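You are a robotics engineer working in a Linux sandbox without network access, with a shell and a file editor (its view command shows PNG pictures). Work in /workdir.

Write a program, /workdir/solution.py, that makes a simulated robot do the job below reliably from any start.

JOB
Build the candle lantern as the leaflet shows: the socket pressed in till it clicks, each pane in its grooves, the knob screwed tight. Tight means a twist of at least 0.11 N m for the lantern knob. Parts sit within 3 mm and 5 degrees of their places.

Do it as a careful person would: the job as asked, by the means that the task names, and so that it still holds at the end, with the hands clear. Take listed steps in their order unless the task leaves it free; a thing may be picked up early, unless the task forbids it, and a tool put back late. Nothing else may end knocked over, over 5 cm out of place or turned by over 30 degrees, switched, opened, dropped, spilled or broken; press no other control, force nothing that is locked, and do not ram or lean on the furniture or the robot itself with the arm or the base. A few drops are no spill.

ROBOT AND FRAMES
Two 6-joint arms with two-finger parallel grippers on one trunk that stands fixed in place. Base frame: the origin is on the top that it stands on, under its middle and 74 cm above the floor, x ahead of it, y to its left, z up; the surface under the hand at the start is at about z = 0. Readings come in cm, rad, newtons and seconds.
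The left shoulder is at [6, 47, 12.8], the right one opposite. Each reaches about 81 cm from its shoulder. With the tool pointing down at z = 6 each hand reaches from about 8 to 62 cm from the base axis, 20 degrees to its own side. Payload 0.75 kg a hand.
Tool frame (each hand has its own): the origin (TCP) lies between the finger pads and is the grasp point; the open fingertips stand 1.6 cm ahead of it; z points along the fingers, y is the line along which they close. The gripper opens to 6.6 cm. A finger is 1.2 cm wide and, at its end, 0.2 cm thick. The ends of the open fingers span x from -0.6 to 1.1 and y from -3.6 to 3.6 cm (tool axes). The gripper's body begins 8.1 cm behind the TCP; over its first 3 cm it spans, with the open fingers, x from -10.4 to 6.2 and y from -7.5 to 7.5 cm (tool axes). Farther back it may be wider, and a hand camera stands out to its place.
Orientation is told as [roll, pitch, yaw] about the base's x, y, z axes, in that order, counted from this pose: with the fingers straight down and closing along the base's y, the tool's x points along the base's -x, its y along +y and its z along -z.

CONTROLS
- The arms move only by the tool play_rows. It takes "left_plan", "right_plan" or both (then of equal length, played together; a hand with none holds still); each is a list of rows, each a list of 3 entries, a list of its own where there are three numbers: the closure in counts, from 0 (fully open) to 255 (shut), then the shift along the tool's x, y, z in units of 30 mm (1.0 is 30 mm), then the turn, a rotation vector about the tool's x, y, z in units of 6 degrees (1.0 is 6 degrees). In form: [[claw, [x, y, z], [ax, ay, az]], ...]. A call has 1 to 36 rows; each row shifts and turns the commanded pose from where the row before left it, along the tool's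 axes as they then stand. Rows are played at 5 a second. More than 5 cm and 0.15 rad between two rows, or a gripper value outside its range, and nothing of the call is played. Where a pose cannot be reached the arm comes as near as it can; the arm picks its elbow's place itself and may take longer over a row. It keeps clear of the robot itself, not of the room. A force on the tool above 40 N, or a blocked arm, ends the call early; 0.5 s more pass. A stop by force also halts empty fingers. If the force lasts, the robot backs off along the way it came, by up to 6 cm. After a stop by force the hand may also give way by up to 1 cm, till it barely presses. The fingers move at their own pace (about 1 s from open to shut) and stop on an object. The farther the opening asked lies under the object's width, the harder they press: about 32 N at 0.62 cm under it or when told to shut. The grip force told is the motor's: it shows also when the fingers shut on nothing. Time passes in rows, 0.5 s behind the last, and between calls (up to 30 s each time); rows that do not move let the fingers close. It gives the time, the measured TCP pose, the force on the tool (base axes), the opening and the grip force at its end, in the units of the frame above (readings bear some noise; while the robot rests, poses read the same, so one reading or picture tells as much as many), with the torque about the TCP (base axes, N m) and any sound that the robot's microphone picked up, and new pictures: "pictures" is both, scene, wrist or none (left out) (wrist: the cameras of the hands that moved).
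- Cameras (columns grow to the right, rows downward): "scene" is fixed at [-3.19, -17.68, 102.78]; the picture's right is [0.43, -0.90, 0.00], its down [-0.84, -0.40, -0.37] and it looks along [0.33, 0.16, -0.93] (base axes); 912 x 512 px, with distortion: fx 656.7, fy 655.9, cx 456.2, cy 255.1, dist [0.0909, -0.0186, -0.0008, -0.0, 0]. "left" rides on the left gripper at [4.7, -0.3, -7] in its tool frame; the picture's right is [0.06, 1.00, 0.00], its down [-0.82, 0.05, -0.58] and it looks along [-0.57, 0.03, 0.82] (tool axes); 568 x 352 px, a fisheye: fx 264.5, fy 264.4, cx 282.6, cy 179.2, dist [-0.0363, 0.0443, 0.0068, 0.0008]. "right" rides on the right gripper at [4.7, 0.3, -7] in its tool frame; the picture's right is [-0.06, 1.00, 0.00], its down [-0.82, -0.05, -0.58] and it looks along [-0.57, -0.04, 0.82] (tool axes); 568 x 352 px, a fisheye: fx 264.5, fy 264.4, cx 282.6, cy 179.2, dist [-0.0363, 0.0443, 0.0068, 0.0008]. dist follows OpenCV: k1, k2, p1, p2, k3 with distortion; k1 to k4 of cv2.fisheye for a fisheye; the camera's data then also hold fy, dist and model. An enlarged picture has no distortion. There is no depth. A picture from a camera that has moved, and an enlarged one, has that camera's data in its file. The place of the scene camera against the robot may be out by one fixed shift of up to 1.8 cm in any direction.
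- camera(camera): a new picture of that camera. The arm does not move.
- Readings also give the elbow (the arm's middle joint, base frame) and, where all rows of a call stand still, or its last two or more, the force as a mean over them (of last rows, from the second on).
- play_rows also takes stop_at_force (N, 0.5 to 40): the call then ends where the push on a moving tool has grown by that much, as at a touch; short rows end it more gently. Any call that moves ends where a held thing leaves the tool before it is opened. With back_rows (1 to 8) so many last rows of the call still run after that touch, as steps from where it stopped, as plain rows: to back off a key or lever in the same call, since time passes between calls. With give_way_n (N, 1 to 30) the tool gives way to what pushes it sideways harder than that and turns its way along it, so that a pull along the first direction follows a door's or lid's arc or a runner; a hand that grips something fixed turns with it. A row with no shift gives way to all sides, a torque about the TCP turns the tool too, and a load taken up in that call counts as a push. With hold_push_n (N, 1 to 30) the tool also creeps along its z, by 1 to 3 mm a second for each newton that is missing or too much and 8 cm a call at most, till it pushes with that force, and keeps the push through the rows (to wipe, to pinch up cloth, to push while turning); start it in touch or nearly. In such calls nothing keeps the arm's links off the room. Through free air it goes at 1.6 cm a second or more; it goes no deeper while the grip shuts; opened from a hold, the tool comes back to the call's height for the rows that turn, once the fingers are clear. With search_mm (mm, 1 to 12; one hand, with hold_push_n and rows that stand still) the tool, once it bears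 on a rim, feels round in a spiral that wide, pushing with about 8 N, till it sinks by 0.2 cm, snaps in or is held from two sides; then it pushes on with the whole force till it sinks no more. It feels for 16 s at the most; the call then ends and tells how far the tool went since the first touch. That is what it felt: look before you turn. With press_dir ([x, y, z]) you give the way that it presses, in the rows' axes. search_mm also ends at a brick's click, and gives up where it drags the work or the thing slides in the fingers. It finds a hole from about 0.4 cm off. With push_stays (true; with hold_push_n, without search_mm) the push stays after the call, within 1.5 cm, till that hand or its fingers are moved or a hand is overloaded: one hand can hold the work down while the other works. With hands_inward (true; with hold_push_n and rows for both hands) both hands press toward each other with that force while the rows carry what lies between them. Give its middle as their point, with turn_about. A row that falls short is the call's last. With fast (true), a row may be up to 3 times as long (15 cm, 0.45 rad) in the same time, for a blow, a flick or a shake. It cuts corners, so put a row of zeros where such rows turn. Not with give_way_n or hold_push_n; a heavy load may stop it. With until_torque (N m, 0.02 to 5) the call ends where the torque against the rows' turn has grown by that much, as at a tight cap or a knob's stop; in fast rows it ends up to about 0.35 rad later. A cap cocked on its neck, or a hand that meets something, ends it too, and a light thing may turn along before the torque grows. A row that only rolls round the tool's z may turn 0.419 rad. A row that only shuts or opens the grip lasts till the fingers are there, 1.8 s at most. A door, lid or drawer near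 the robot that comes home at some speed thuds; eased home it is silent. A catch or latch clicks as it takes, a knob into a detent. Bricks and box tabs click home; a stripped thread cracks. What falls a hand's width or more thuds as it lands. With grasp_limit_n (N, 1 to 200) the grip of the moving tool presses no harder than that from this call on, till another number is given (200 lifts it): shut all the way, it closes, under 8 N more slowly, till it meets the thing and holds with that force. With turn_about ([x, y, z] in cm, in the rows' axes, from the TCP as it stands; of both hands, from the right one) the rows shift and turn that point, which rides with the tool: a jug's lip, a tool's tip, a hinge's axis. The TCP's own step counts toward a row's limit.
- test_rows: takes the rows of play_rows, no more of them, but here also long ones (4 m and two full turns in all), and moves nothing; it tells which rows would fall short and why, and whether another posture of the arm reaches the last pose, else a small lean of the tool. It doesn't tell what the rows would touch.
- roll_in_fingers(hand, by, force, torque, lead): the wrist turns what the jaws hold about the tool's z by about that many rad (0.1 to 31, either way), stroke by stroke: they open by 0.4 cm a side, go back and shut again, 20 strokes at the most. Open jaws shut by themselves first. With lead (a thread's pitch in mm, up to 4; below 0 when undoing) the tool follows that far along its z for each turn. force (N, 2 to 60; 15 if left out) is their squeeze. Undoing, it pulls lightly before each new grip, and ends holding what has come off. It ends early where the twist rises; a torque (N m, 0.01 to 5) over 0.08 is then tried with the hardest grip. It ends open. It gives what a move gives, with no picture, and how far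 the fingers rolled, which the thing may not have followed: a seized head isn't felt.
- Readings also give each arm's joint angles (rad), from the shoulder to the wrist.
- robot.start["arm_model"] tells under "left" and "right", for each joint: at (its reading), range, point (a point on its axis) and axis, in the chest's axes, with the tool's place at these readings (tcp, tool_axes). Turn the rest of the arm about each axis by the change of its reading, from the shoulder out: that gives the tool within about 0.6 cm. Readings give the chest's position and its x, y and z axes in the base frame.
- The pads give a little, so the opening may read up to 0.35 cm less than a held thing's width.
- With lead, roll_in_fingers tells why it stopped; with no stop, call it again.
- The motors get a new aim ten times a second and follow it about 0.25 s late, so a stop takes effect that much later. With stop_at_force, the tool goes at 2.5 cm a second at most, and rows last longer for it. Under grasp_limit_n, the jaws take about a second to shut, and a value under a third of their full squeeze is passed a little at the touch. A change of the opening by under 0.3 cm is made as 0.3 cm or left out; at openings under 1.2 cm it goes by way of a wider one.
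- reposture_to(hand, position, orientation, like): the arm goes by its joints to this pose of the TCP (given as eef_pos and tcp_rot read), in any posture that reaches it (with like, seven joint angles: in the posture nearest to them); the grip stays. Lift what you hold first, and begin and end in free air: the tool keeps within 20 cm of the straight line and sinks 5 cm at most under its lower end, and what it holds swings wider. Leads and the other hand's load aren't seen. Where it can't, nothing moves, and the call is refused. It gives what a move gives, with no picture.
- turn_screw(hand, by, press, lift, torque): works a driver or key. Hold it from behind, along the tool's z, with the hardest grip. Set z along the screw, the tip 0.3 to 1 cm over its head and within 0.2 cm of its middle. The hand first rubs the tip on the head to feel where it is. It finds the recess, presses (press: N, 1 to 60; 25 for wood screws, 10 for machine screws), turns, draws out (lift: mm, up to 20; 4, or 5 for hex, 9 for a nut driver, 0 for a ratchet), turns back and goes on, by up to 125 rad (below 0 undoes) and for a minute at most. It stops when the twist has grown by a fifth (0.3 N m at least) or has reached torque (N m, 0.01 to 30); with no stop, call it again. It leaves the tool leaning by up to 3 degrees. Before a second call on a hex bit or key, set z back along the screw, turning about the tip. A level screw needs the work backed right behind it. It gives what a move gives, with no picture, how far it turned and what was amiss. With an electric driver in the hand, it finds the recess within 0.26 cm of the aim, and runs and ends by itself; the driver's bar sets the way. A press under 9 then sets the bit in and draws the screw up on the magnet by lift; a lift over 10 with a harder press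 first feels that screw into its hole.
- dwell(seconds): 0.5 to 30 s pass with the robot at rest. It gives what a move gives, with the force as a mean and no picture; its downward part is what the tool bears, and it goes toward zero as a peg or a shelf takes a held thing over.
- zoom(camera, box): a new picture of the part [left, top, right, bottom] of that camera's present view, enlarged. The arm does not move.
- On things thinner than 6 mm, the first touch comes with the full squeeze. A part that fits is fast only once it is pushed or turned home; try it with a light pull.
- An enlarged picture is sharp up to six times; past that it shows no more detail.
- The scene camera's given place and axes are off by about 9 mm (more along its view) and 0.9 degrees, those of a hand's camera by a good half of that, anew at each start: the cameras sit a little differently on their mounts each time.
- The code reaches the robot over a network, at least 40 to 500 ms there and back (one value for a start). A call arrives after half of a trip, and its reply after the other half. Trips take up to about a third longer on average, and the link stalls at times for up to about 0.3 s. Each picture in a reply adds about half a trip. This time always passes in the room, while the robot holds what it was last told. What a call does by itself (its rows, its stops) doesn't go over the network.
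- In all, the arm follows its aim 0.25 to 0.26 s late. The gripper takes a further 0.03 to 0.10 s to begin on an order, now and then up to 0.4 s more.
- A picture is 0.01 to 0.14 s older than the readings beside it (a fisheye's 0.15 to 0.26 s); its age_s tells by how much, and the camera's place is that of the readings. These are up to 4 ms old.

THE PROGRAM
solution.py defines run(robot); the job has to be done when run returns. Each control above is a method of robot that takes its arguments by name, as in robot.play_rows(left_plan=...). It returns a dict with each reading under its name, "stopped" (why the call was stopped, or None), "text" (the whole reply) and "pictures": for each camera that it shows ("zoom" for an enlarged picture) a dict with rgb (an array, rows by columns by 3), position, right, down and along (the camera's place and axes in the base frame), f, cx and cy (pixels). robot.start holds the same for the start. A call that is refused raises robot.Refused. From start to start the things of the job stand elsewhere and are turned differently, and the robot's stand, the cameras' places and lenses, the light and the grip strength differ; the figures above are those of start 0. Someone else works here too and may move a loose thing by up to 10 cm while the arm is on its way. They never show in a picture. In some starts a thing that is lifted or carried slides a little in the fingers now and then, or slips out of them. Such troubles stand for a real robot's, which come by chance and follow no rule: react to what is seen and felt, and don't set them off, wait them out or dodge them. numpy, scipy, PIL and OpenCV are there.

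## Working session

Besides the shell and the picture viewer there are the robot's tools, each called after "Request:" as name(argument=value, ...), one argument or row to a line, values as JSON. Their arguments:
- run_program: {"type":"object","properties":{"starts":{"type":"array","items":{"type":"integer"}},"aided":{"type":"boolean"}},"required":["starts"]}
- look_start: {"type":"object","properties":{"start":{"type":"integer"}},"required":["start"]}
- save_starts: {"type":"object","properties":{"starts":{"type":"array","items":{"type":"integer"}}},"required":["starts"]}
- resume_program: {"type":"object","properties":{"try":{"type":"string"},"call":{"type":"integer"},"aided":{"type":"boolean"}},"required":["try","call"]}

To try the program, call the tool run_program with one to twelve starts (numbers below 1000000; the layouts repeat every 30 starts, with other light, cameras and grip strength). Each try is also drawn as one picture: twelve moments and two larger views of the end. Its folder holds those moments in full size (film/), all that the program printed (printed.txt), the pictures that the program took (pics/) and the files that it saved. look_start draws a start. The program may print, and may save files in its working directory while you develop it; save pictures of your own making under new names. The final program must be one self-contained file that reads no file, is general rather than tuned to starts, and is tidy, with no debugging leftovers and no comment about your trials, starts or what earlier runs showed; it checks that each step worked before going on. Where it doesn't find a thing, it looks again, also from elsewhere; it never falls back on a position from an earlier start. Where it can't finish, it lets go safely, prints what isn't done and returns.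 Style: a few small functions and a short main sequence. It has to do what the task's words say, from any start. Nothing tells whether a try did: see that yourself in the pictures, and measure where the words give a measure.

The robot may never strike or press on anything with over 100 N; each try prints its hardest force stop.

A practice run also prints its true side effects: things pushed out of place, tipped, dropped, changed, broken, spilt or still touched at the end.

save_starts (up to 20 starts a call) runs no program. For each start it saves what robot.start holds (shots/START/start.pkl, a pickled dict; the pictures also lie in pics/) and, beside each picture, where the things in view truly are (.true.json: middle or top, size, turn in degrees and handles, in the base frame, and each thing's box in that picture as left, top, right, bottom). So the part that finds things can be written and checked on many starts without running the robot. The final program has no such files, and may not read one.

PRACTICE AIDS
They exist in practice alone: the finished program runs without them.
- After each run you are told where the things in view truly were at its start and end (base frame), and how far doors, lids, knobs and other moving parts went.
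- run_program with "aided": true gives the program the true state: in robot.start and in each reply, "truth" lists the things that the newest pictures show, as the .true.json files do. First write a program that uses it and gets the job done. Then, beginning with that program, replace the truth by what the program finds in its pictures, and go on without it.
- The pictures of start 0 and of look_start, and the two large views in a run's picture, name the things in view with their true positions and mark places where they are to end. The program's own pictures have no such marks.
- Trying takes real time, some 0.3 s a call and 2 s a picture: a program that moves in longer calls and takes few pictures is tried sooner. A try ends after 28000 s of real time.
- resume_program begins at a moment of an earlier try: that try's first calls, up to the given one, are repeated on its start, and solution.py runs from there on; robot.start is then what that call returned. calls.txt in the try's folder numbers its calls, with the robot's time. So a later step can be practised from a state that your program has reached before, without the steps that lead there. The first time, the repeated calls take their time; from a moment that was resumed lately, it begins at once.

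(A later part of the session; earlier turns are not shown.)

```bash
cd /workdir && sed -n 420,900p lantern.py
```

```text
        across = []
        for s in eased(max(norm(b[:3] - a[:3]) / 3, norm(b[3:] - a[3:]) / 0.1)):
            p, turn = (a + s * (b - a))[:3], (a + np.clip(1.4 * s - 0.2, 0, 1) * (b - a))[3:]
            p[:2] *= 1 + max(18 / norm(p[:2]) - 1, 0) * min(1, 5 * s, 5 * (1 - s))
            across.append(self.drawn_in(spin(self.bearing(frame(p)) + turn[0], p) @ frame(R=rot(turn[1:]) @ DOWN), limit))
        return up[1:], across[:-1], down[::-1]

    def travel(self, goal):
        """Goes by the lowest route that keeps clear of all things, also of one that has been moved unseen."""
        tops, lowest = self.obstacles(), 9.5 + max([1.6] + [piece[:, 2].max() for piece in self.load])
        options = []
        for height in np.arange(lowest, 33, 2.5):
            up, across, down = self.route(goal, height)
            options.append((sum(max(2.5 - self.clearance(tops, T), 0) ** 2 for T in across) + height / 50, up + across + down))
            if options[-1][0] < 1:
                break
        self.follow(self.joints(min(options, key=lambda option: option[0])[1]))

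    def clearance(self, tops, G, gap=None):
        """The distance from the hand and its load, coming down to the pose G, to the nearest of these points."""
        half = (self.gap if gap is None else gap) / 2
        P = apply(inv(G), tops[norm(tops[:, :2] - G[:2, 3]) < 16])
        boxes = [block(1.1, half + 1, 0, 1.6, 0.2), block(2.3, half + 2.6, -2, -1.2), block(2, 3, -6, -5.8, 5),
                 block(3, 7.8, -8, -7.8), block(5.3, 4, -9, -8.1, -5.3)] + self.load
        return min(norm(np.maximum(np.maximum(box.min(0) - (0, 0, 99) - P, P - box.max(0)), 0)).min(initial=9) for box in boxes)

    def strain(self, G, tops, gap=None):
        """What speaks against working at the pose G: a stretched arm, a wound-up wrist, things in the way."""
        stretch, roll = self.stretch(raised(G, 4)), abs(self.roll(G))
        if stretch > 59.6 or roll > 2.8:
            return 1000 + stretch
        return max(stretch - 55, 0) ** 2 / 2 + stretch / 50 + roll ** 2 / 4 + 8 * max(2 - self.clearance(tops, G, gap), 0) ** 2

    def land(self, goal, tolerance=0.04, tries=6):
        """Comes down on the goal from the same side each time, until it is met."""
        for attempt in range(tries):
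            start, end = self.joints([raised(goal, 1.2), goal]) + np.array([[0.008, 0, 0, 0.015, 0, 0.015], [0] * 6])
            self.follow([(self.q + start) / 2, start, start] + list(np.linspace(start, end, 4)[1:]), 1.0 if attempt == 0 else 0.6)
            miss = self.misplaced(goal)
            if miss < tolerance * (1 + attempt / 4):
                break

    def misplaced(self, goal):
        """How far to the side the low points of the load, or the TCP, are from where they would be at the goal."""
        P = np.vstack(self.load + [np.zeros((0 if self.load else 1, 3))])
        P = P[P[:, 2] > P[:, 2].max() - 0.7]
        return norm((apply(self.T, P) - apply(goal, P))[:, :2]).max()

    def grip(self, gap):
        self.claw = float(np.clip(255 * (1 - gap / 6.6), 0, 255))
        self.play([self.aim])

    def view(self, picture, q=None):
        T = self.pose(self.q if q is None else q)
        return View(picture, T @ self.eye, place(T, fingers(self.gap)))

    def look(self, pieces=None):
        """The whole picture, or an enlarged one of these pieces."""
        if pieces is None:
            return self.view(self.robot.camera(camera=self.name)["pictures"][self.name])
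        u, size = self.view(self.lens).pixels(np.vstack(pieces)), self.lens["rgb"].shape[1::-1]
        middle, half = (u.min(0) + u.max(0)) / 2, np.maximum(np.ptp(u, axis=0) / 2 + 25, 70)
        corner = np.clip(middle - half, 0, np.subtract(size, 140))
        box = np.r_[corner, np.clip(middle + half, corner + 140, size)].astype(int).tolist()
        return self.view(self.robot.zoom(camera=self.name, box=box)["pictures"]["zoom"])

    def calibrate(self):
        """Finds where the camera truly sits from the outline of the fingers."""
        self.grip(3.3)
        for x, y in ((26, 25), (20, 18), (32, 30), (18, 28)):
            self.travel(tool((x, y * self.side, 26), -self.side * QUARTER / 2))
            view = self.look(place(self.T, [block(2, 4, 1, 2)]))
            for reach in (1.8, 0, 0):
                view.hidden = place(self.T, fingers(self.gap, 4.5))
                T, match, _ = fit(view, fingers(self.gap), DARK, self.T, [0.5, 0.5, 0.5, 0.002, 0.002, 0.003], reach)
                view.camera = self.T @ inv(T) @ view.camera
            if match > 0.85:
                self.eye = inv(self.T) @ view.camera
                return self.grip(6.6)
        raise Trouble("the fingers are not seen")

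    def park(self):
        self.travel(tool((26, 55 * self.side, 30), -self.side * QUARTER / 2))


def eased(length):
    s = np.linspace(0, 1, int(length) + 3)[1:]
    return s / 2 + (1 - np.cos(np.pi * s)) / 4


# ---------------------------------------------------------------- the table

CELL = 0.5
GRID = np.mgrid[-15:75:CELL, -80:60:CELL, 0:1][..., 0].transpose(1, 2, 0)
MAST = turned((2.8, 0), (2.8, 80))
SURVEY = {"left": (38, 28, 18, 8), "right": (-9, -20, -31, -42, -53, -64)}


def stamp(heights, pieces, grow=0):
    """Enters the tops of these pieces in a height map."""
    for piece in pieces:
        cells = np.zeros(heights.shape, np.uint8)
        cv2.fillConvexPoly(cells, cv2.convexHull(np.int32(np.round((piece - GRID[0, 0])[:, 1::-1] / CELL))), 1)
        heights = np.maximum(heights, cv2.dilate(cells, np.ones((2 * int(grow / CELL) + 1,) * 2)) * piece[:, 2].max())
    return heights


def room(taken):
    return cv2.distanceTransform(np.uint8(~taken), cv2.DIST_L2, 5) * CELL


def turns_of(name):
    return [spin(2 * np.pi * k / PARTS[name].sides) for k in range(PARTS[name].sides)]


class Table:
    """What is known of the things on the table, and the hands that fetch them."""

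    def __init__(self, robot):
        self.arms = self.left, self.right = Arm(robot, "left", self.tops), Arm(robot, "right", self.tops)
        self.where, self.built, self.busy, self.site = {}, {}, None, None
        self.fixed = stamp(np.full(GRID.shape[:2], 0.0), [MAST])

    def use(self, arm):
        if self.busy not in (None, arm):
            self.busy.park()
        self.busy = arm
        return arm

    def sweep(self):
        shots = []
        for arm in self.arms:
            self.use(arm).grip(6.6)
            for y in SURVEY[arm.name]:
                arm.travel(tool((25, y, 32), -arm.side * QUARTER))
                shots.append((arm, arm.look().picture, arm.q))
        return shots

    def recognise(self, shots, names):
        """Notes the best sighting of each of these parts."""
        views = [arm.view(picture, q) for arm, picture, q in shots]
        for name in names:
            found = [(score, T) for view in views for score, T in sightings(view, name) if score > 0.15 and T[1, 3] < 46]
            if not found:
                raise Trouble(f"the {name} is not seen")
            self.where[name] = on_table(max(found, key=lambda f: f[0])[1])
        return views

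    def chart(self, shots):
        """Notes all parts. Whatever else is not bare table is taken to rise steeply from its rim."""
        bare = np.zeros(GRID.shape[:2], bool)
        for view in self.recognise(shots, LOOSE + tuple(RACKS)):
            wood = cv2.erode(np.uint8(view.shows(WOOD)), np.ones((3, 3)))
            bare |= (view.on_plane(wood, GRID) > 0) & (norm(GRID[..., :2] - view.camera[:2, 3]) < 48)
        bare |= stamp(self.fixed * 0, self.pieces(self.where), 3) > 0
        heights = np.minimum(3 * room(bare), 27) * cv2.morphologyEx(np.uint8(~bare), cv2.MORPH_OPEN, np.ones((5, 5)))
        self.fixed = stamp(heights, [MAST] + [apply(self.where[rack], RACKS[rack]) for rack in RACKS])

    def explore(self):
        self.right.park()
        for arm in self.arms:
            self.use(arm).calibrate()
        shots = self.sweep()
        self.chart(shots)
        for arm, name in ((self.right, "roof"), (self.left, "posts")):
            T = self.where[name]
            self.use(arm).travel(arm.drawn_in(tool(T[:3, 3] + (0, 0, 17), 0 if name in RACKS else arm.bearing(T))))
            self.measure(arm, name, 5)
        self.chart(shots)
        for rack in RACKS:
            T = self.where.pop(rack)
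            self.where.update({f"{rack[:-1]} {4 - k}": T @ frame((0, y, 0.5)) for k, y in enumerate(ROW)})

    def pieces(self, names):
        return [piece for name in names for piece in place(self.where[name], PARTS[name].pieces)]

    def lantern(self, names=None):
        """The pieces of the parts built so far, from the foot of the base."""
        return [piece for name in (self.built if names is None else names) for piece in place(self.built[name], PARTS[name].pieces)]

    def heights(self, without=()):
        pieces = self.pieces(set(self.where) - set(without))
        return stamp(self.fixed, pieces + (place(self.where["base"], self.lantern()) if self.built and "base" not in without else []))

    def tops(self, without=()):
        heights = self.heights(without)
        return np.c_[GRID[heights > 0][:, :2], heights[heights > 0]]

    def measure(self, arm, name, reach=2.5):
        """Looks closely at a part where it is thought to be. Tells whether it is there."""
        part, was = PARTS[name], self.where[name]
        racked = name not in LOOSE and name not in RACKS
        pieces = [np.maximum(piece, (-9, -9, 1.5)) for piece in part.pieces] if racked else part.pieces
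        view = arm.look(place(was, pieces))
        flat = part.sides == 4 or name == "posts"
        spread = [1, 1, 1, 0.05, 0.05, 0.1] if flat else [1, 1, 0.3, 0.01, 0.01, 0.05] if racked else [1, 1, 0.2, 0.003, 0.003, 0.003]
        T, match, seen = fit(view, pieces, part.tone, was, spread, reach, np.arange(-2, 3) * 0.06 if flat else (0,))
        if match < 0.4 or seen < 0.4 or abs(T[2, 3] - was[2, 3]) > 1.5 or (not racked and likeness(view, name, T) < 0.3):
            return False
        self.where[name] = arm.level(T) if flat else upright(T)
        return True

    def find_again(self, arm, name):
        """Looks for a part around where it was, then all over the table."""
        arm.grip(6.6)
        was = self.where[name]
        for turn in (0, 1.2, -1.2):
            arm.travel(arm.drawn_in(tool(was[:3, 3] + (0, 0, 27), arm.bearing(was) + turn)))
            found = [f for f in sightings(arm.look(), name) if f[0] > 0.25 and norm(f[1][:2, 3] - was[:2, 3]) < 20]
            if found:
                self.where[name] = on_table(max(found, key=lambda f: f[0])[1])
                return
        self.recognise(self.sweep(), [name])

    def best_grasp(self, name, arms):
        """The strain, the arm and the pose of its hand on the part that suit best."""
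        part, tops = PARTS[name], self.tops([name])
        holds = [turn @ tool((0, *part.grasp), yaw, lean) @ frame((-0.25, 0, 0)) for turn in turns_of(name)
                 for yaw in ((0, np.pi) if part.grasp[0] else (QUARTER / 2,) if name == "roof" else (0,))
                 for lean in (0, -0.15, -0.3, -0.45, 0.15, 0.3)]
        return min(((arm.strain(self.where[name] @ hold, tops, opening(name)) + 12 * norm(hold[:2, 2]) + 0.5 * (arm is not self.busy),
                     arm, hold) for arm in arms for hold in holds), key=lambda choice: choice[0])

    def pick(self, name, arm, hold):
        """One try at a part. Where it is not there, it is looked for."""
        self.use(arm).grip(6.6)
        part = PARTS[name]
        side = frame((0, 3 * name.startswith("pane"), 0))
        arm.travel(arm.drawn_in(raised(self.where[name] @ hold @ side, 11 if part.sides == 4 else 6), 59))
        if self.measure(arm, name) and take(arm, name, self.where[name], hold):
            self.was = self.where.pop(name)
            return True
        if name in LOOSE:
            self.find_again(arm, name)
        return False

    def spot(self, name, arms, need, reserved=(), loose=0.5):
        """The place that these arms reach best with that much room around it; loose parts count by the weight given."""
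        cost = norm(GRID - self.where[name][:3, 3]) / 200 + np.maximum(need + 10 - norm(GRID), 0) / 2
        for arm in arms:
            reach = norm(GRID[..., :2] - arm.shoulder[:2])
            cost = cost + np.maximum(abs(reach - 36) - 7, 0) ** 2 / 60 + 5 * np.maximum(reach - 54, 0)
        for weight, without in ((4, LOOSE), (loose, [name])):
            taken = self.heights(without) > 0
            for other in list(reserved) + [self.site] * (self.site is not None):
                taken |= norm(GRID - other[:3, 3]) < 8
            cost = cost + weight * np.maximum(need - room(taken), 0)
        return frame(GRID[np.unravel_index(cost.argmin(), cost.shape)])

    def vacate(self, spot, need, keep):
        for name in LOOSE:
            if name != keep and name not in self.built and name in self.where and norm(self.where[name][:2, 3] - spot[:2, 3]) < need + radius(name) - 1.5:
                self.shift(name, self.arms, lambda arm: self.spot(name, [arm], radius(name) + 3.5, [spot], 4))

    def shift(self, name, arms, target, turns=None):
        """Carries a part to another place on the table."""
        for _ in range(5):
            _, arm, hold = self.best_grasp(name, arms)
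            spot = target(arm)
            if not self.pick(name, arm, hold):
                continue
            tops = self.tops()
            T = min((spot @ turn for turn in turns or turns_of("socket")),
                    key=lambda T: arm.strain(T @ inv(arm.held), tops, opening(name)))
            arm.travel(raised(T @ inv(arm.held), 2))
            held = holds(arm, name)
            if held:
                arm.move(raised(T @ inv(arm.held), -0.3), 1, trust=0)
                self.where[name] = on_table(arm.T @ arm.held)
            let_go(arm, name)
            arm.move(raised(arm.T, 4))
            if held:
                return
            self.find_again(arm, name)
        raise Trouble(f"the {name} could not be moved")

    def bring(self, name):
        """Gets a part to where the left hand can take it straight from above."""
        for _ in range(3):
            cost, _, hold = self.best_grasp(name, [self.left])
            if name not in LOOSE or (cost < 8 and norm(hold[:2, 2]) < 0.01):
                return hold
            arm = self.best_grasp(name, self.arms)[1]
            dock = self.spot(name, {arm, self.left}, radius(name) + 3)
            self.vacate(dock, radius(name) + 3, name)
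            self.shift(name, self.arms, lambda arm: dock)
        raise Trouble(f"the {name} could not be brought over")

    def set_base(self):
        site = self.spot("base", [self.left], 11.5, [self.spot("crown", self.arms, 11, loose=0)])
        self.site = site @ spin(self.left.bearing(site) + QUARTER / 2)
        self.vacate(self.site, 12, "base")
        self.bring("base")
        self.shift("base", [self.left], lambda arm: self.site, turns_of("base"))
        self.built["base"] = np.eye(4)

    def sight(self, arm, reach=0.0):
        """The pose of the lantern as the hand's camera sees it."""
        names = ["roof"] if "roof" in self.built else [name for name in self.built if PARTS[name].tone == BLUE]
        T, pieces = self.where["base"], self.lantern(names)
        view = arm.look(place(T, self.lantern(names[-1:] if "crown" in self.built else ["base"] if len(self.built) < 7 else names)))
        spread = [0.5, 0.5, 0.3, 0.02, 0.02, 0.05] if reach else [0.3, 0.3, 0.05, 0.002, 0.002, 0.004]
        T, match, seen = fit(view, pieces, PARTS[names[0]].tone, T, spread, reach, hidden=place(arm.T, arm.load))
        if match < 0.5:
            raise Trouble("the lantern is not seen")
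        return arm.level(T)

    def inspect(self, arm, name):
        """Finds how the part truly sits in the hand."""
        view = arm.look(place(arm.T, arm.load))
        view = View(view.picture, arm.eye, fingers(arm.gap))
        behind = place(inv(arm.T) @ self.where["base"], self.lantern()) if PARTS[name].tone in (BLUE, PALE) else ()
        T, match, seen = fit(view, arm.load, PARTS[name].tone, np.eye(4), [0.2, 0.04, 0.1, 0.01, 0.02, 0.01], hidden=behind)
        if match > 0.4:
            hold_as(arm, name, T @ arm.held)

    def put(self, name, seat, entry):
        arm, part = self.left, PARTS[name]
        if part.sides == 24:
            hold_as(arm, name, arm.held @ spin(QUARTER / 2 - heading(DOWN4 @ arm.held)))
        tops, aside = self.tops(["base"]), {"candle": 9, "crown": 9, "roof": 9}.get(name, -4)

        def goal(height, aside=0.0, turn=np.eye(4)):
            G = raised(self.where["base"] @ seat @ turn @ inv(arm.held), height)
            return G @ frame((0, aside if (inv(G) @ self.where["base"])[1, 3] > -1 else -aside, 0))
        seat = seat @ min(turns_of("base" if part.sides == 24 else name),
                          key=lambda turn: arm.strain(goal(0, 0, turn), tops) + arm.strain(goal(entry + 2, aside, turn), tops))
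        arm.travel(goal(entry + 2, aside))
        self.inspect(arm, name)
        self.where["base"] = self.sight(arm, 1.5)
        if name in ("crown", "roof"):
            arm.move(goal(entry + 1, 3.5))
            self.where["base"] = self.sight(arm)
            arm.land(goal(entry + 0.4))
        else:
            for _ in range(4):
                arm.land(goal(entry + 0.4))
                self.where["base"] = self.sight(arm)
                if arm.misplaced(goal(entry + 0.4)) < 0.05:
                    break
        arm.move(goal(entry - 0.6), 0.4, trust=0)
        if entry > 3 and (inv(goal(entry)) @ arm.T)[2, 3] > 0.2:
            arm.move(goal(0.5), 0.8, trust=0)
        arm.move(goal(-0.4), 0.5, trust=0)
        return (inv(self.where["base"] @ seat) @ arm.T @ arm.held)[2, 3]

    def press_socket(self):
        """Presses on the socket's floor with the shut fingers, harder each time, till it clicks."""
        arm = self.left
        floor = tool(self.where["base"][:3, 3] + (0, 0, 3), heading(arm.T)) @ frame((-0.25, 0, 0))
        arm.grip(0)
        arm.land(raised(floor, 2.8), 0.1)
        for depth in (0.6, 1.1, 1.6, 2.1):
            if "snap" not in arm.heard:
                arm.move(raised(floor, -depth), 0.6, trust=0)
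        arm.move(raised(floor, 5))
        if "snap" not in arm.heard:
            raise Trouble("the socket did not click")


DOWN4 = frame(R=DOWN)


def on_table(T):
    return spin(heading(T), T[:3, 3] * [1, 1, 0])


def radius(name):
    return norm(np.vstack(PARTS[name].pieces)[:, :2]).max()


def opening(name):
    return min(PARTS[name].width + (1.3 if PARTS[name].tone == BLUE else 2), 6.6)


def hold_as(arm, name, held):
    arm.held, arm.load = held, place(held, PARTS[name].pieces)


def take(arm, name, T, hold):
    """Closes the hand on a part at T and lifts it. Tells whether it is held."""
    part, goal = PARTS[name], T @ hold
    over = np.vstack(part.pieces)[:, 2].max() + 2 - part.grasp[1]
    arm.grip(opening(name))
    arm.land(raised(goal, over), 0.1)
    arm.move(goal, 1, trust=0)
    if abs(arm.T[2, 3] - goal[2, 3]) > 0.1:
        arm.move(raised(goal, np.clip(goal[2, 3] - arm.T[2, 3], -0.3, 0.3)), trust=0)
    if arm.T[2, 3] < goal[2, 3] + 0.5:
        arm.grip(0)
        seen = inv(arm.T) @ T
        hold_as(arm, name, frame((seen[0, 3], inv(hold)[1, 3], seen[2, 3]), inv(hold)[:3, :3]))
        if holds(arm, name):
            arm.move(raised(arm.T, 2.2), 1)
            return True
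        let_go(arm, name)
    arm.move(raised(arm.T, over + 1))
    return False


def holds(arm, name):
    return -0.45 < arm.gap - PARTS[name].width < 0.25 and arm.gap > 0.08


def let_go(arm, name):
    arm.grip(opening(name))
    arm.load = []
```

```bash
cd /workdir && cat devrun.py && cat solution.py && ls runs | tail -30 && nproc
```

```text
"""dev hooks: logs fits, landings; saves overlays"""
import lantern as m, numpy as np, cv2, os, pickle, sys, traceback
np.set_printoptions(precision=2,suppress=True,linewidth=200)
os.makedirs('ov',exist_ok=True); LOG=open('log.txt','w'); N=[0]; CALL=[0]; TIME=[0]
def log(*a): print('%3d %4.0f'%(CALL[0],TIME[0]),*a,file=LOG,flush=True)
class Rb:
    def __init__(s,r): s.r=r; s.start=r.start
    def __getattr__(s,k):
        f=getattr(s.r,k)
        if not callable(f): return f
        def g(**kw):
            r=f(**kw); CALL[0]+=1; TIME[0]=r.get('time',TIME[0])
            if r.get('stopped'): log('STOPPED',k,r['stopped'])
            if k not in('play_rows','zoom','camera') or any(x in kw for x in('hold_push_n','until_torque')): log('TEXT',k,' | '.join(l for l in r['text'].split('\n') if not l.startswith(('left_','right_','chest','time'))))
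            else:
                for l in r['text'].split('\n'):
                    if any(w in l.lower() for w in('sound','click','thud','heard','crack')): log('SOUND',l)
            return r
        return g
_fit=m.fit
def fit(view,pieces,tone,T,spread,*a,**k):
    G,match,seen=_fit(view,pieces,tone,T,spread,*a,**k); who=sys._getframe(1).f_code.co_name
    if who!='sightings':
        N[0]+=1; d=m.offset(G,T); nm=sys._getframe(1).f_locals.get('name','')
        log('fit#%d'%N[0],who,nm,'p',G[:3,3],'d',d[:3],np.degrees(d[3:]),'match %.2f seen %.2f f %.0f'%(match,seen,view.picture['f']),view.log.shape[:2])
        im=(255*(view.picture['rgb']/255.)**.65).astype(np.uint8)
        for u in view.outline(m.place(G,pieces),view.mask(view.hidden+list(k.get('hidden',())),4))[1][::2]: cv2.circle(im,tuple((u*8).round().astype(int)),8,(255,0,0),-1,cv2.LINE_AA,3)
        cv2.putText(im,'%d %s %s'%(N[0],who,nm),(5,20),0,.7,(255,255,0),2); cv2.imwrite('ov/%03d.jpg'%N[0],im[...,::-1],[1,92])
        pickle.dump((who,nm,CALL[0],{x:y for x,y in view.picture.items() if x!='rgb'},cv2.imencode('.png',view.picture['rgb'])[1],view.camera,view.hidden,pieces,tone,T,spread,a,k,G),open('ov/%03d.pkl'%N[0],'wb'))
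    return G,match,seen
m.fit=fit
def wrapm(cls,name,after):
    f=getattr(cls,name)
    def g(*a,**k):
        c=CALL[0]; r=f(*a,**k); after(r,CALL[0]-c,*a,**k); return r
    setattr(cls,name,g)
wrapm(m.Arm,'land',lambda r,n,s,goal,*a,**k: log(' land',s.name,'n',n,'miss %.3f'%s.misplaced(goal),'dz %.2f'%(s.T[2,3]-goal[2,3])))
wrapm(m.Arm,'grip',lambda r,n,s,gap: gap==0 and log(' grip',s.name,s.gap,s.reply[s.name+'_finger_force'],s.T[:3,3]))
wrapm(m.Arm,'level',lambda r,n,s,T: log(' lean',s.name,np.degrees(s.lean)))
wrapm(m.Arm,'move',lambda r,n,s,goal,*a,**k: k.get('trust',1)==0 and log(' push',s.name,'miss',m.offset(s.T,goal)[:3],'F',s.reply[s.name+'_wrist_force']))
wrapm(m.Table,'recognise',lambda r,n,s,*a: log('where',{k:T[:2,3].round(1).tolist() for k,T in s.where.items()}))
def save(t,tag):
    rb=t.left.robot
    for a in t.arms: a.robot=None
    pickle.dump(t,open('state_%s.pkl'%tag.replace(' ',''),'wb')); log('SAVED',tag,'call',CALL[0])
    for a in t.arms: a.robot=rb
def restore(robot,run,tag):
    import glob
    t=pickle.load(open(glob.glob('/workdir/runs/%s*/state_%s.pkl'%(run,tag.replace(' ','')))[0],'rb'))
    for a in t.arms: a.robot=robot
    return t
import sys; sys.path.insert(0,'/workdir')
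from devrun import *
from lantern import *
def run(robot):
    robot=Rb(robot); t=restore(robot,'026','screw'); L,R=t.arms; L.read(robot.start); L.aim=L.q
    r=robot.camera(camera='left'); log([x for x in r['truth'] if 'knob' in x['name']])
    L.grip(0); log(L.gap,L.reply['left_torque'])
    for k in range(8):
        L.read(robot.play_rows(left_plan=[[255,[0,0,0],[0,0,.5]]]*1+[[255,[0,0,0],[0,0,0]]]*2)); log(np.degrees(L.q[5]),L.reply['left_torque'],L.reply['left_wrist_force'])
    r=robot.camera(camera='left'); log([(x['name'],x['yaw']) for x in r['truth']])
011_start11
012_start1
012_start2
012_start3
012_start4
012_start5
012_start7
013_start1
013_start5
014_start35
014_start37
014_start42
014_start50
014_start51
014_start52
014_start54
014_start55
015_start30
016_start30
017_start30
018_start30
019_start30
020_start30
021_start30
022_start34
023_start34
024_start34
025_start34
026_start34
027_start34
2
```

```bash
cd /workdir && cat tmp/h3.py && cat tmp/ld.py && cat tmp/ov.py && cat runs/026*/log.txt | cut -c1-260 | tail -30; cat runs/027*/log.txt | cut -c1-200 | tail -12
```

```text
from ld import *
import lantern as m, time
from lantern import *
S=pickle.load(open('/workdir/tmp/scans.pkl','rb'))
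for f in sorted(glob.glob('/workdir/runs/*/survey.pkl')):
    st=int(f.split('start')[1].split('/')[0]); S.append((f[14:17]+':%d'%st,pickle.load(open('/workdir/tmp/lay.pkl','rb'))[st%30],pickle.load(open(f,'rb'))))
names=sys.argv[1].split(',') if len(sys.argv)>1 else LOOSE+tuple(RACKS)
for s,W,views in S[int(sys.argv[2]) if len(sys.argv)>2 else 0:]:
    V=[View(*a) for a in views]; o=s
    for k in names:
        r=[x for v in V for x in sightings(v,k) if x[1][1,3]<46]
        good=[(a,norm(G[:2,3]-W[k])) for a,G in r if norm(G[:2,3]-W[k])<5.5]; bad=[(a,min(W,key=lambda n:norm(W[n]-G[:2,3])),G) for a,G in r if norm(G[:2,3]-W[k])>=5.5]
        o+=' |%s %.2f'%(k[:4],max(good+[(0,0)])[0])
        if bad and max(b[0] for b in bad)>.1:
            b=max(bad,key=lambda b:b[0]); o+=' X%.2f %s'%(b[0],b[1] if norm(W[b[1]]-b[2][:2,3])<8 else b[2][:2,3].round())
    print(o)
import sys,glob,pickle; sys.path.insert(0,'/workdir')
import numpy as np,cv2
np.set_printoptions(linewidth=200,suppress=True,precision=2)
RUNS=sorted(glob.glob('/workdir/runs/01[34]_start*/scan.pkl'))
def load(f): return pickle.load(open(f,'rb'))
def grid(ims,cols,out,scale=1):
    h=max(i.shape[0] for i in ims); w=max(i.shape[1] for i in ims); rows=(len(ims)+cols-1)//cols
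    M=np.zeros((rows*h,cols*w,3),np.uint8)
    for k,i in enumerate(ims):
        if i.ndim==2: i=np.dstack([i]*3)
        M[k//cols*h:k//cols*h+i.shape[0],k%cols*w:k%cols*w+i.shape[1]]=i
    if scale!=1: M=cv2.resize(M,None,fx=scale,fy=scale,interpolation=cv2.INTER_AREA if scale<1 else cv2.INTER_CUBIC)
    cv2.imwrite(out,M[...,::-1])
import sys,glob; sys.path.insert(0,'/workdir/tmp')
from ld import *
d=sorted(glob.glob('/workdir/runs/*'+sys.argv[1]+'*'))[-1]; ids=[]
for a in sys.argv[4:]:
    ids+=list(range(int(a.split('-')[0]),int(a.split('-')[-1])+1))
grid([cv2.imread(d+'/ov/%03d.jpg'%i)[...,::-1] for i in ids],int(sys.argv[2]),'/workdir/tmp/a.png',float(sys.argv[3]))
  4 1074 fit#1 measure knob p [ 34.49 -34.25  -0.22] d [-0.25 -0.02 -0.22] [-0.04 -0.02 -0.  ] match 0.52 seen 1.00 f 930 (568, 568)
  6 1077  land right n 1 miss 0.090 dz -0.03
  7 1079  push right miss [0.08 0.06 0.03] F [0.6, -0.3, 1.6]
  8 1080  grip right 2.48 28.9 [ 34.78 -34.04   2.09]
 11 1089  push right miss [0.06 0.01 0.11] F [0.3, -0.2, 0.7]
 17 1108 fit#2 measure knob p [13.98 -0.17 -0.25] d [-0.59 -0.19 -0.25] [-0.01 -0.02 -0.  ] match 0.53 seen 1.00 f 939 (568, 568)
 20 1113  land left n 2 miss 0.067 dz -0.05
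 21 1114  push left miss [-0.04 -0.17  0.11] F [0.0, -0.9, 2.1]
 22 1116  push left miss [ 0.   -0.08 -0.01] F [0.9, -5.2, -2.2]
 23 1117  grip left 2.52 29.0 [13.92 -0.47  1.84]
 26 1125 fit#3 inspect knob p [-0.01  0.02 -0.05] d [-0.01  0.02 -0.05] [-0.48  0.7   0.02] match 0.29 seen 0.67 f 989 (568, 568)
 27 1125 fit#4 sight  p [ 7.35 14.98 -0.07] d [-0.12 -0.02  0.  ] [ 0.07  0.15 -0.07] match 1.00 seen 0.76 f 426 (568, 568)
 27 1125  lean left [0.   0.21]
 33 1138  land left n 6 miss 0.082 dz -0.02
 34 1138 fit#5 sight  p [ 7.49 14.96 -0.09] d [ 0.08  0.   -0.03] [-0.03 -0.    0.15] match 1.00 seen 0.75 f 385 (568, 568)
 34 1138  lean left [0.01 0.24]
 38 1146  land left n 4 miss 0.058 dz -0.04
 39 1146 fit#6 sight  p [ 7.53 14.99 -0.09] d [0.03 0.02 0.01] [-0.02 -0.01  0.  ] match 1.00 seen 0.75 f 387 (568, 568)
 39 1146  lean left [0.01 0.26]
 40 1148  push left miss [-0.04  0.08  0.19] F [-0.4, -4.3, 1.9]
 41 1149  push left miss [-0.04  0.12  0.14] F [0.1, 2.9, -2.4]
 41 1149 PUT knob depth -0.26
 41 1149 SAVED screw call 41
 42 1210 TEXT roll_in_fingers fingers rolled: 16.755 | strokes: 6
 42 1210 [ 7.45 15.18 19.27] 4.01 [-0.07, 0.03, -0.01] [-0.3, -2.1, 1.3] [ 1.53 -0.12  1.83 -0.01  1.44 -2.54]
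 44 1272 TEXT roll_in_fingers fingers rolled: 15.882 | strokes: 6
 44 1272 [ 7.41 15.05 19.07] 3.98 [-0.1, 0.08, 0.0] [-0.4, -0.7, -0.3] [ 1.53 -0.12  1.83 -0.01  1.44 -2.66]
 46 1318 STOPPED roll_in_fingers the twist at the wrist rose to the torque asked for
 46 1318 TEXT roll_in_fingers fingers rolled: 6.65 | strokes: 5 | stopped: the twist at the wrist rose to the torque asked for
 46 1318 [ 7.59 14.97 19.05] 3.91 [0.09, -0.02, 0.02] [0.0, -1.6, 0.9] [ 1.52 -0.11  1.82 -0.    1.44 -0.12]
  1    0 [{'name': 'lantern knob', 'centre': [7.6, 15.2, 18.4], 'size': [2.6, 2.6, 2.3], 'yaw': -72.0, 'tilt': 0, 'foot_top_z': [17.3, 19.6]}]
  2 1319  grip left 2.45 29.0 [ 7.58 14.97 19.05]
  2 1319 2.45 [0.08, -0.04, 0.01]
  3 1320 -8.580044739484977 [-0.07, 0.04, 0.1] [-0.3, 0.0, 0.0]
  4 1322 -11.18788969790449 [-0.06, 0.05, 0.17] [0.0, 1.6, -0.5]
  5 1323 -13.774857625510679 [-0.06, 0.01, 0.2] [-1.3, 0.5, 0.4]
  6 1324 -16.714144796683907 [0.0, 0.01, 0.3] [0.0, 0.3, 0.8]
  7 1325 -19.38268539232089 [-0.01, -0.03, 0.36] [-0.3, -0.7, 0.8]
  8 1327 -22.808837433342436 [-0.15, -0.01, 0.24] [0.4, 1.0, 0.4]
  9 1328 -25.551416968722158 [0.0, 0.0, 0.25] [0.0, 0.5, -0.6]
 10 1329 -29.01358628298927 [-0.13, 0.03, 0.26] [-1.6, 1.6, -0.3]
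 11 1329 [('lantern base', 46.0), ('votive candle', -15.0), ('grooved post', 45.0), ('amber pane', -45.0), ('grooved post', 135.0), ('amber pane', -135.0), ('grooved post', -135.0), ('amber pane', -45
```

```bash
cd /workdir && python tmp/ov.py 026 3 0.9 1-3
```

```text
(no output)
```

View /workdir/tmp/a.png

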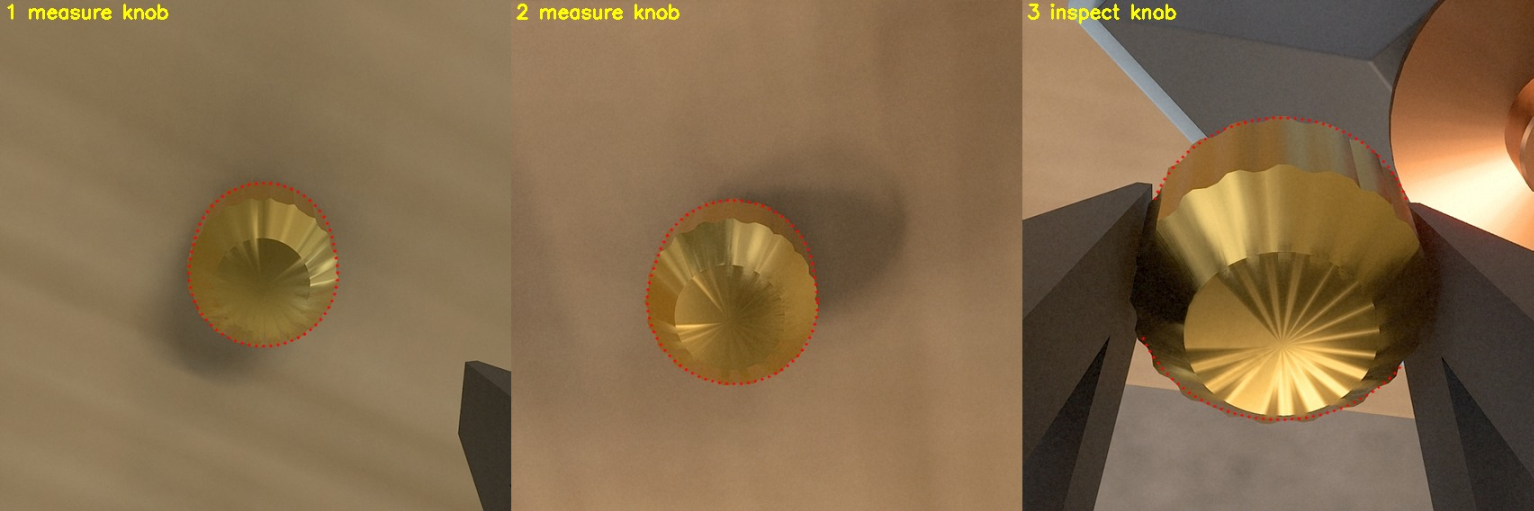

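```bash
cd /workdir && ls runs/026_start34 runs/026_start34/film | head -40; cat runs/026_start34/printed.txt | head; tail -5 runs/026_start34/calls.txt | cut -c1-300; for f in runs/026_start34/*.json runs/026_start34/*.txt; do echo $f $(wc -c <$f); done; ls runs/026_start34/pics | head
```

```text
runs/026_start34:
calls.txt
film
film.png
k0.png
k1.png
k2.png
log.txt
ov
pics
printed.txt
solution.py
state_screw.pkl

runs/026_start34/film:
00_897s.png
01_946s.png
02_946s.png
03_998s.png
04_1052s.png
05_1052s.png
06_1107s.png
07_1107s.png
08_1211s.png
09_1318s.png
10_1318s.png
11_1318s.png
567 1210.7 s zoom
568 1271.9 s roll_in_fingers
569 1272.0 s zoom
570 1317.5 s roll_in_fingers
571 1317.7 s zoom
runs/026_start34/*.json
runs/026_start34/calls.txt 11950
runs/026_start34/log.txt 2253
runs/026_start34/printed.txt 0
581_zoom.json
581_zoom.png
585_zoom.json
585_zoom.png
599_zoom.json
599_zoom.png
608_zoom.json
608_zoom.png
609_zoom.json
609_zoom.pngbash: runs/026_start34/*.json: No such file or directory
```

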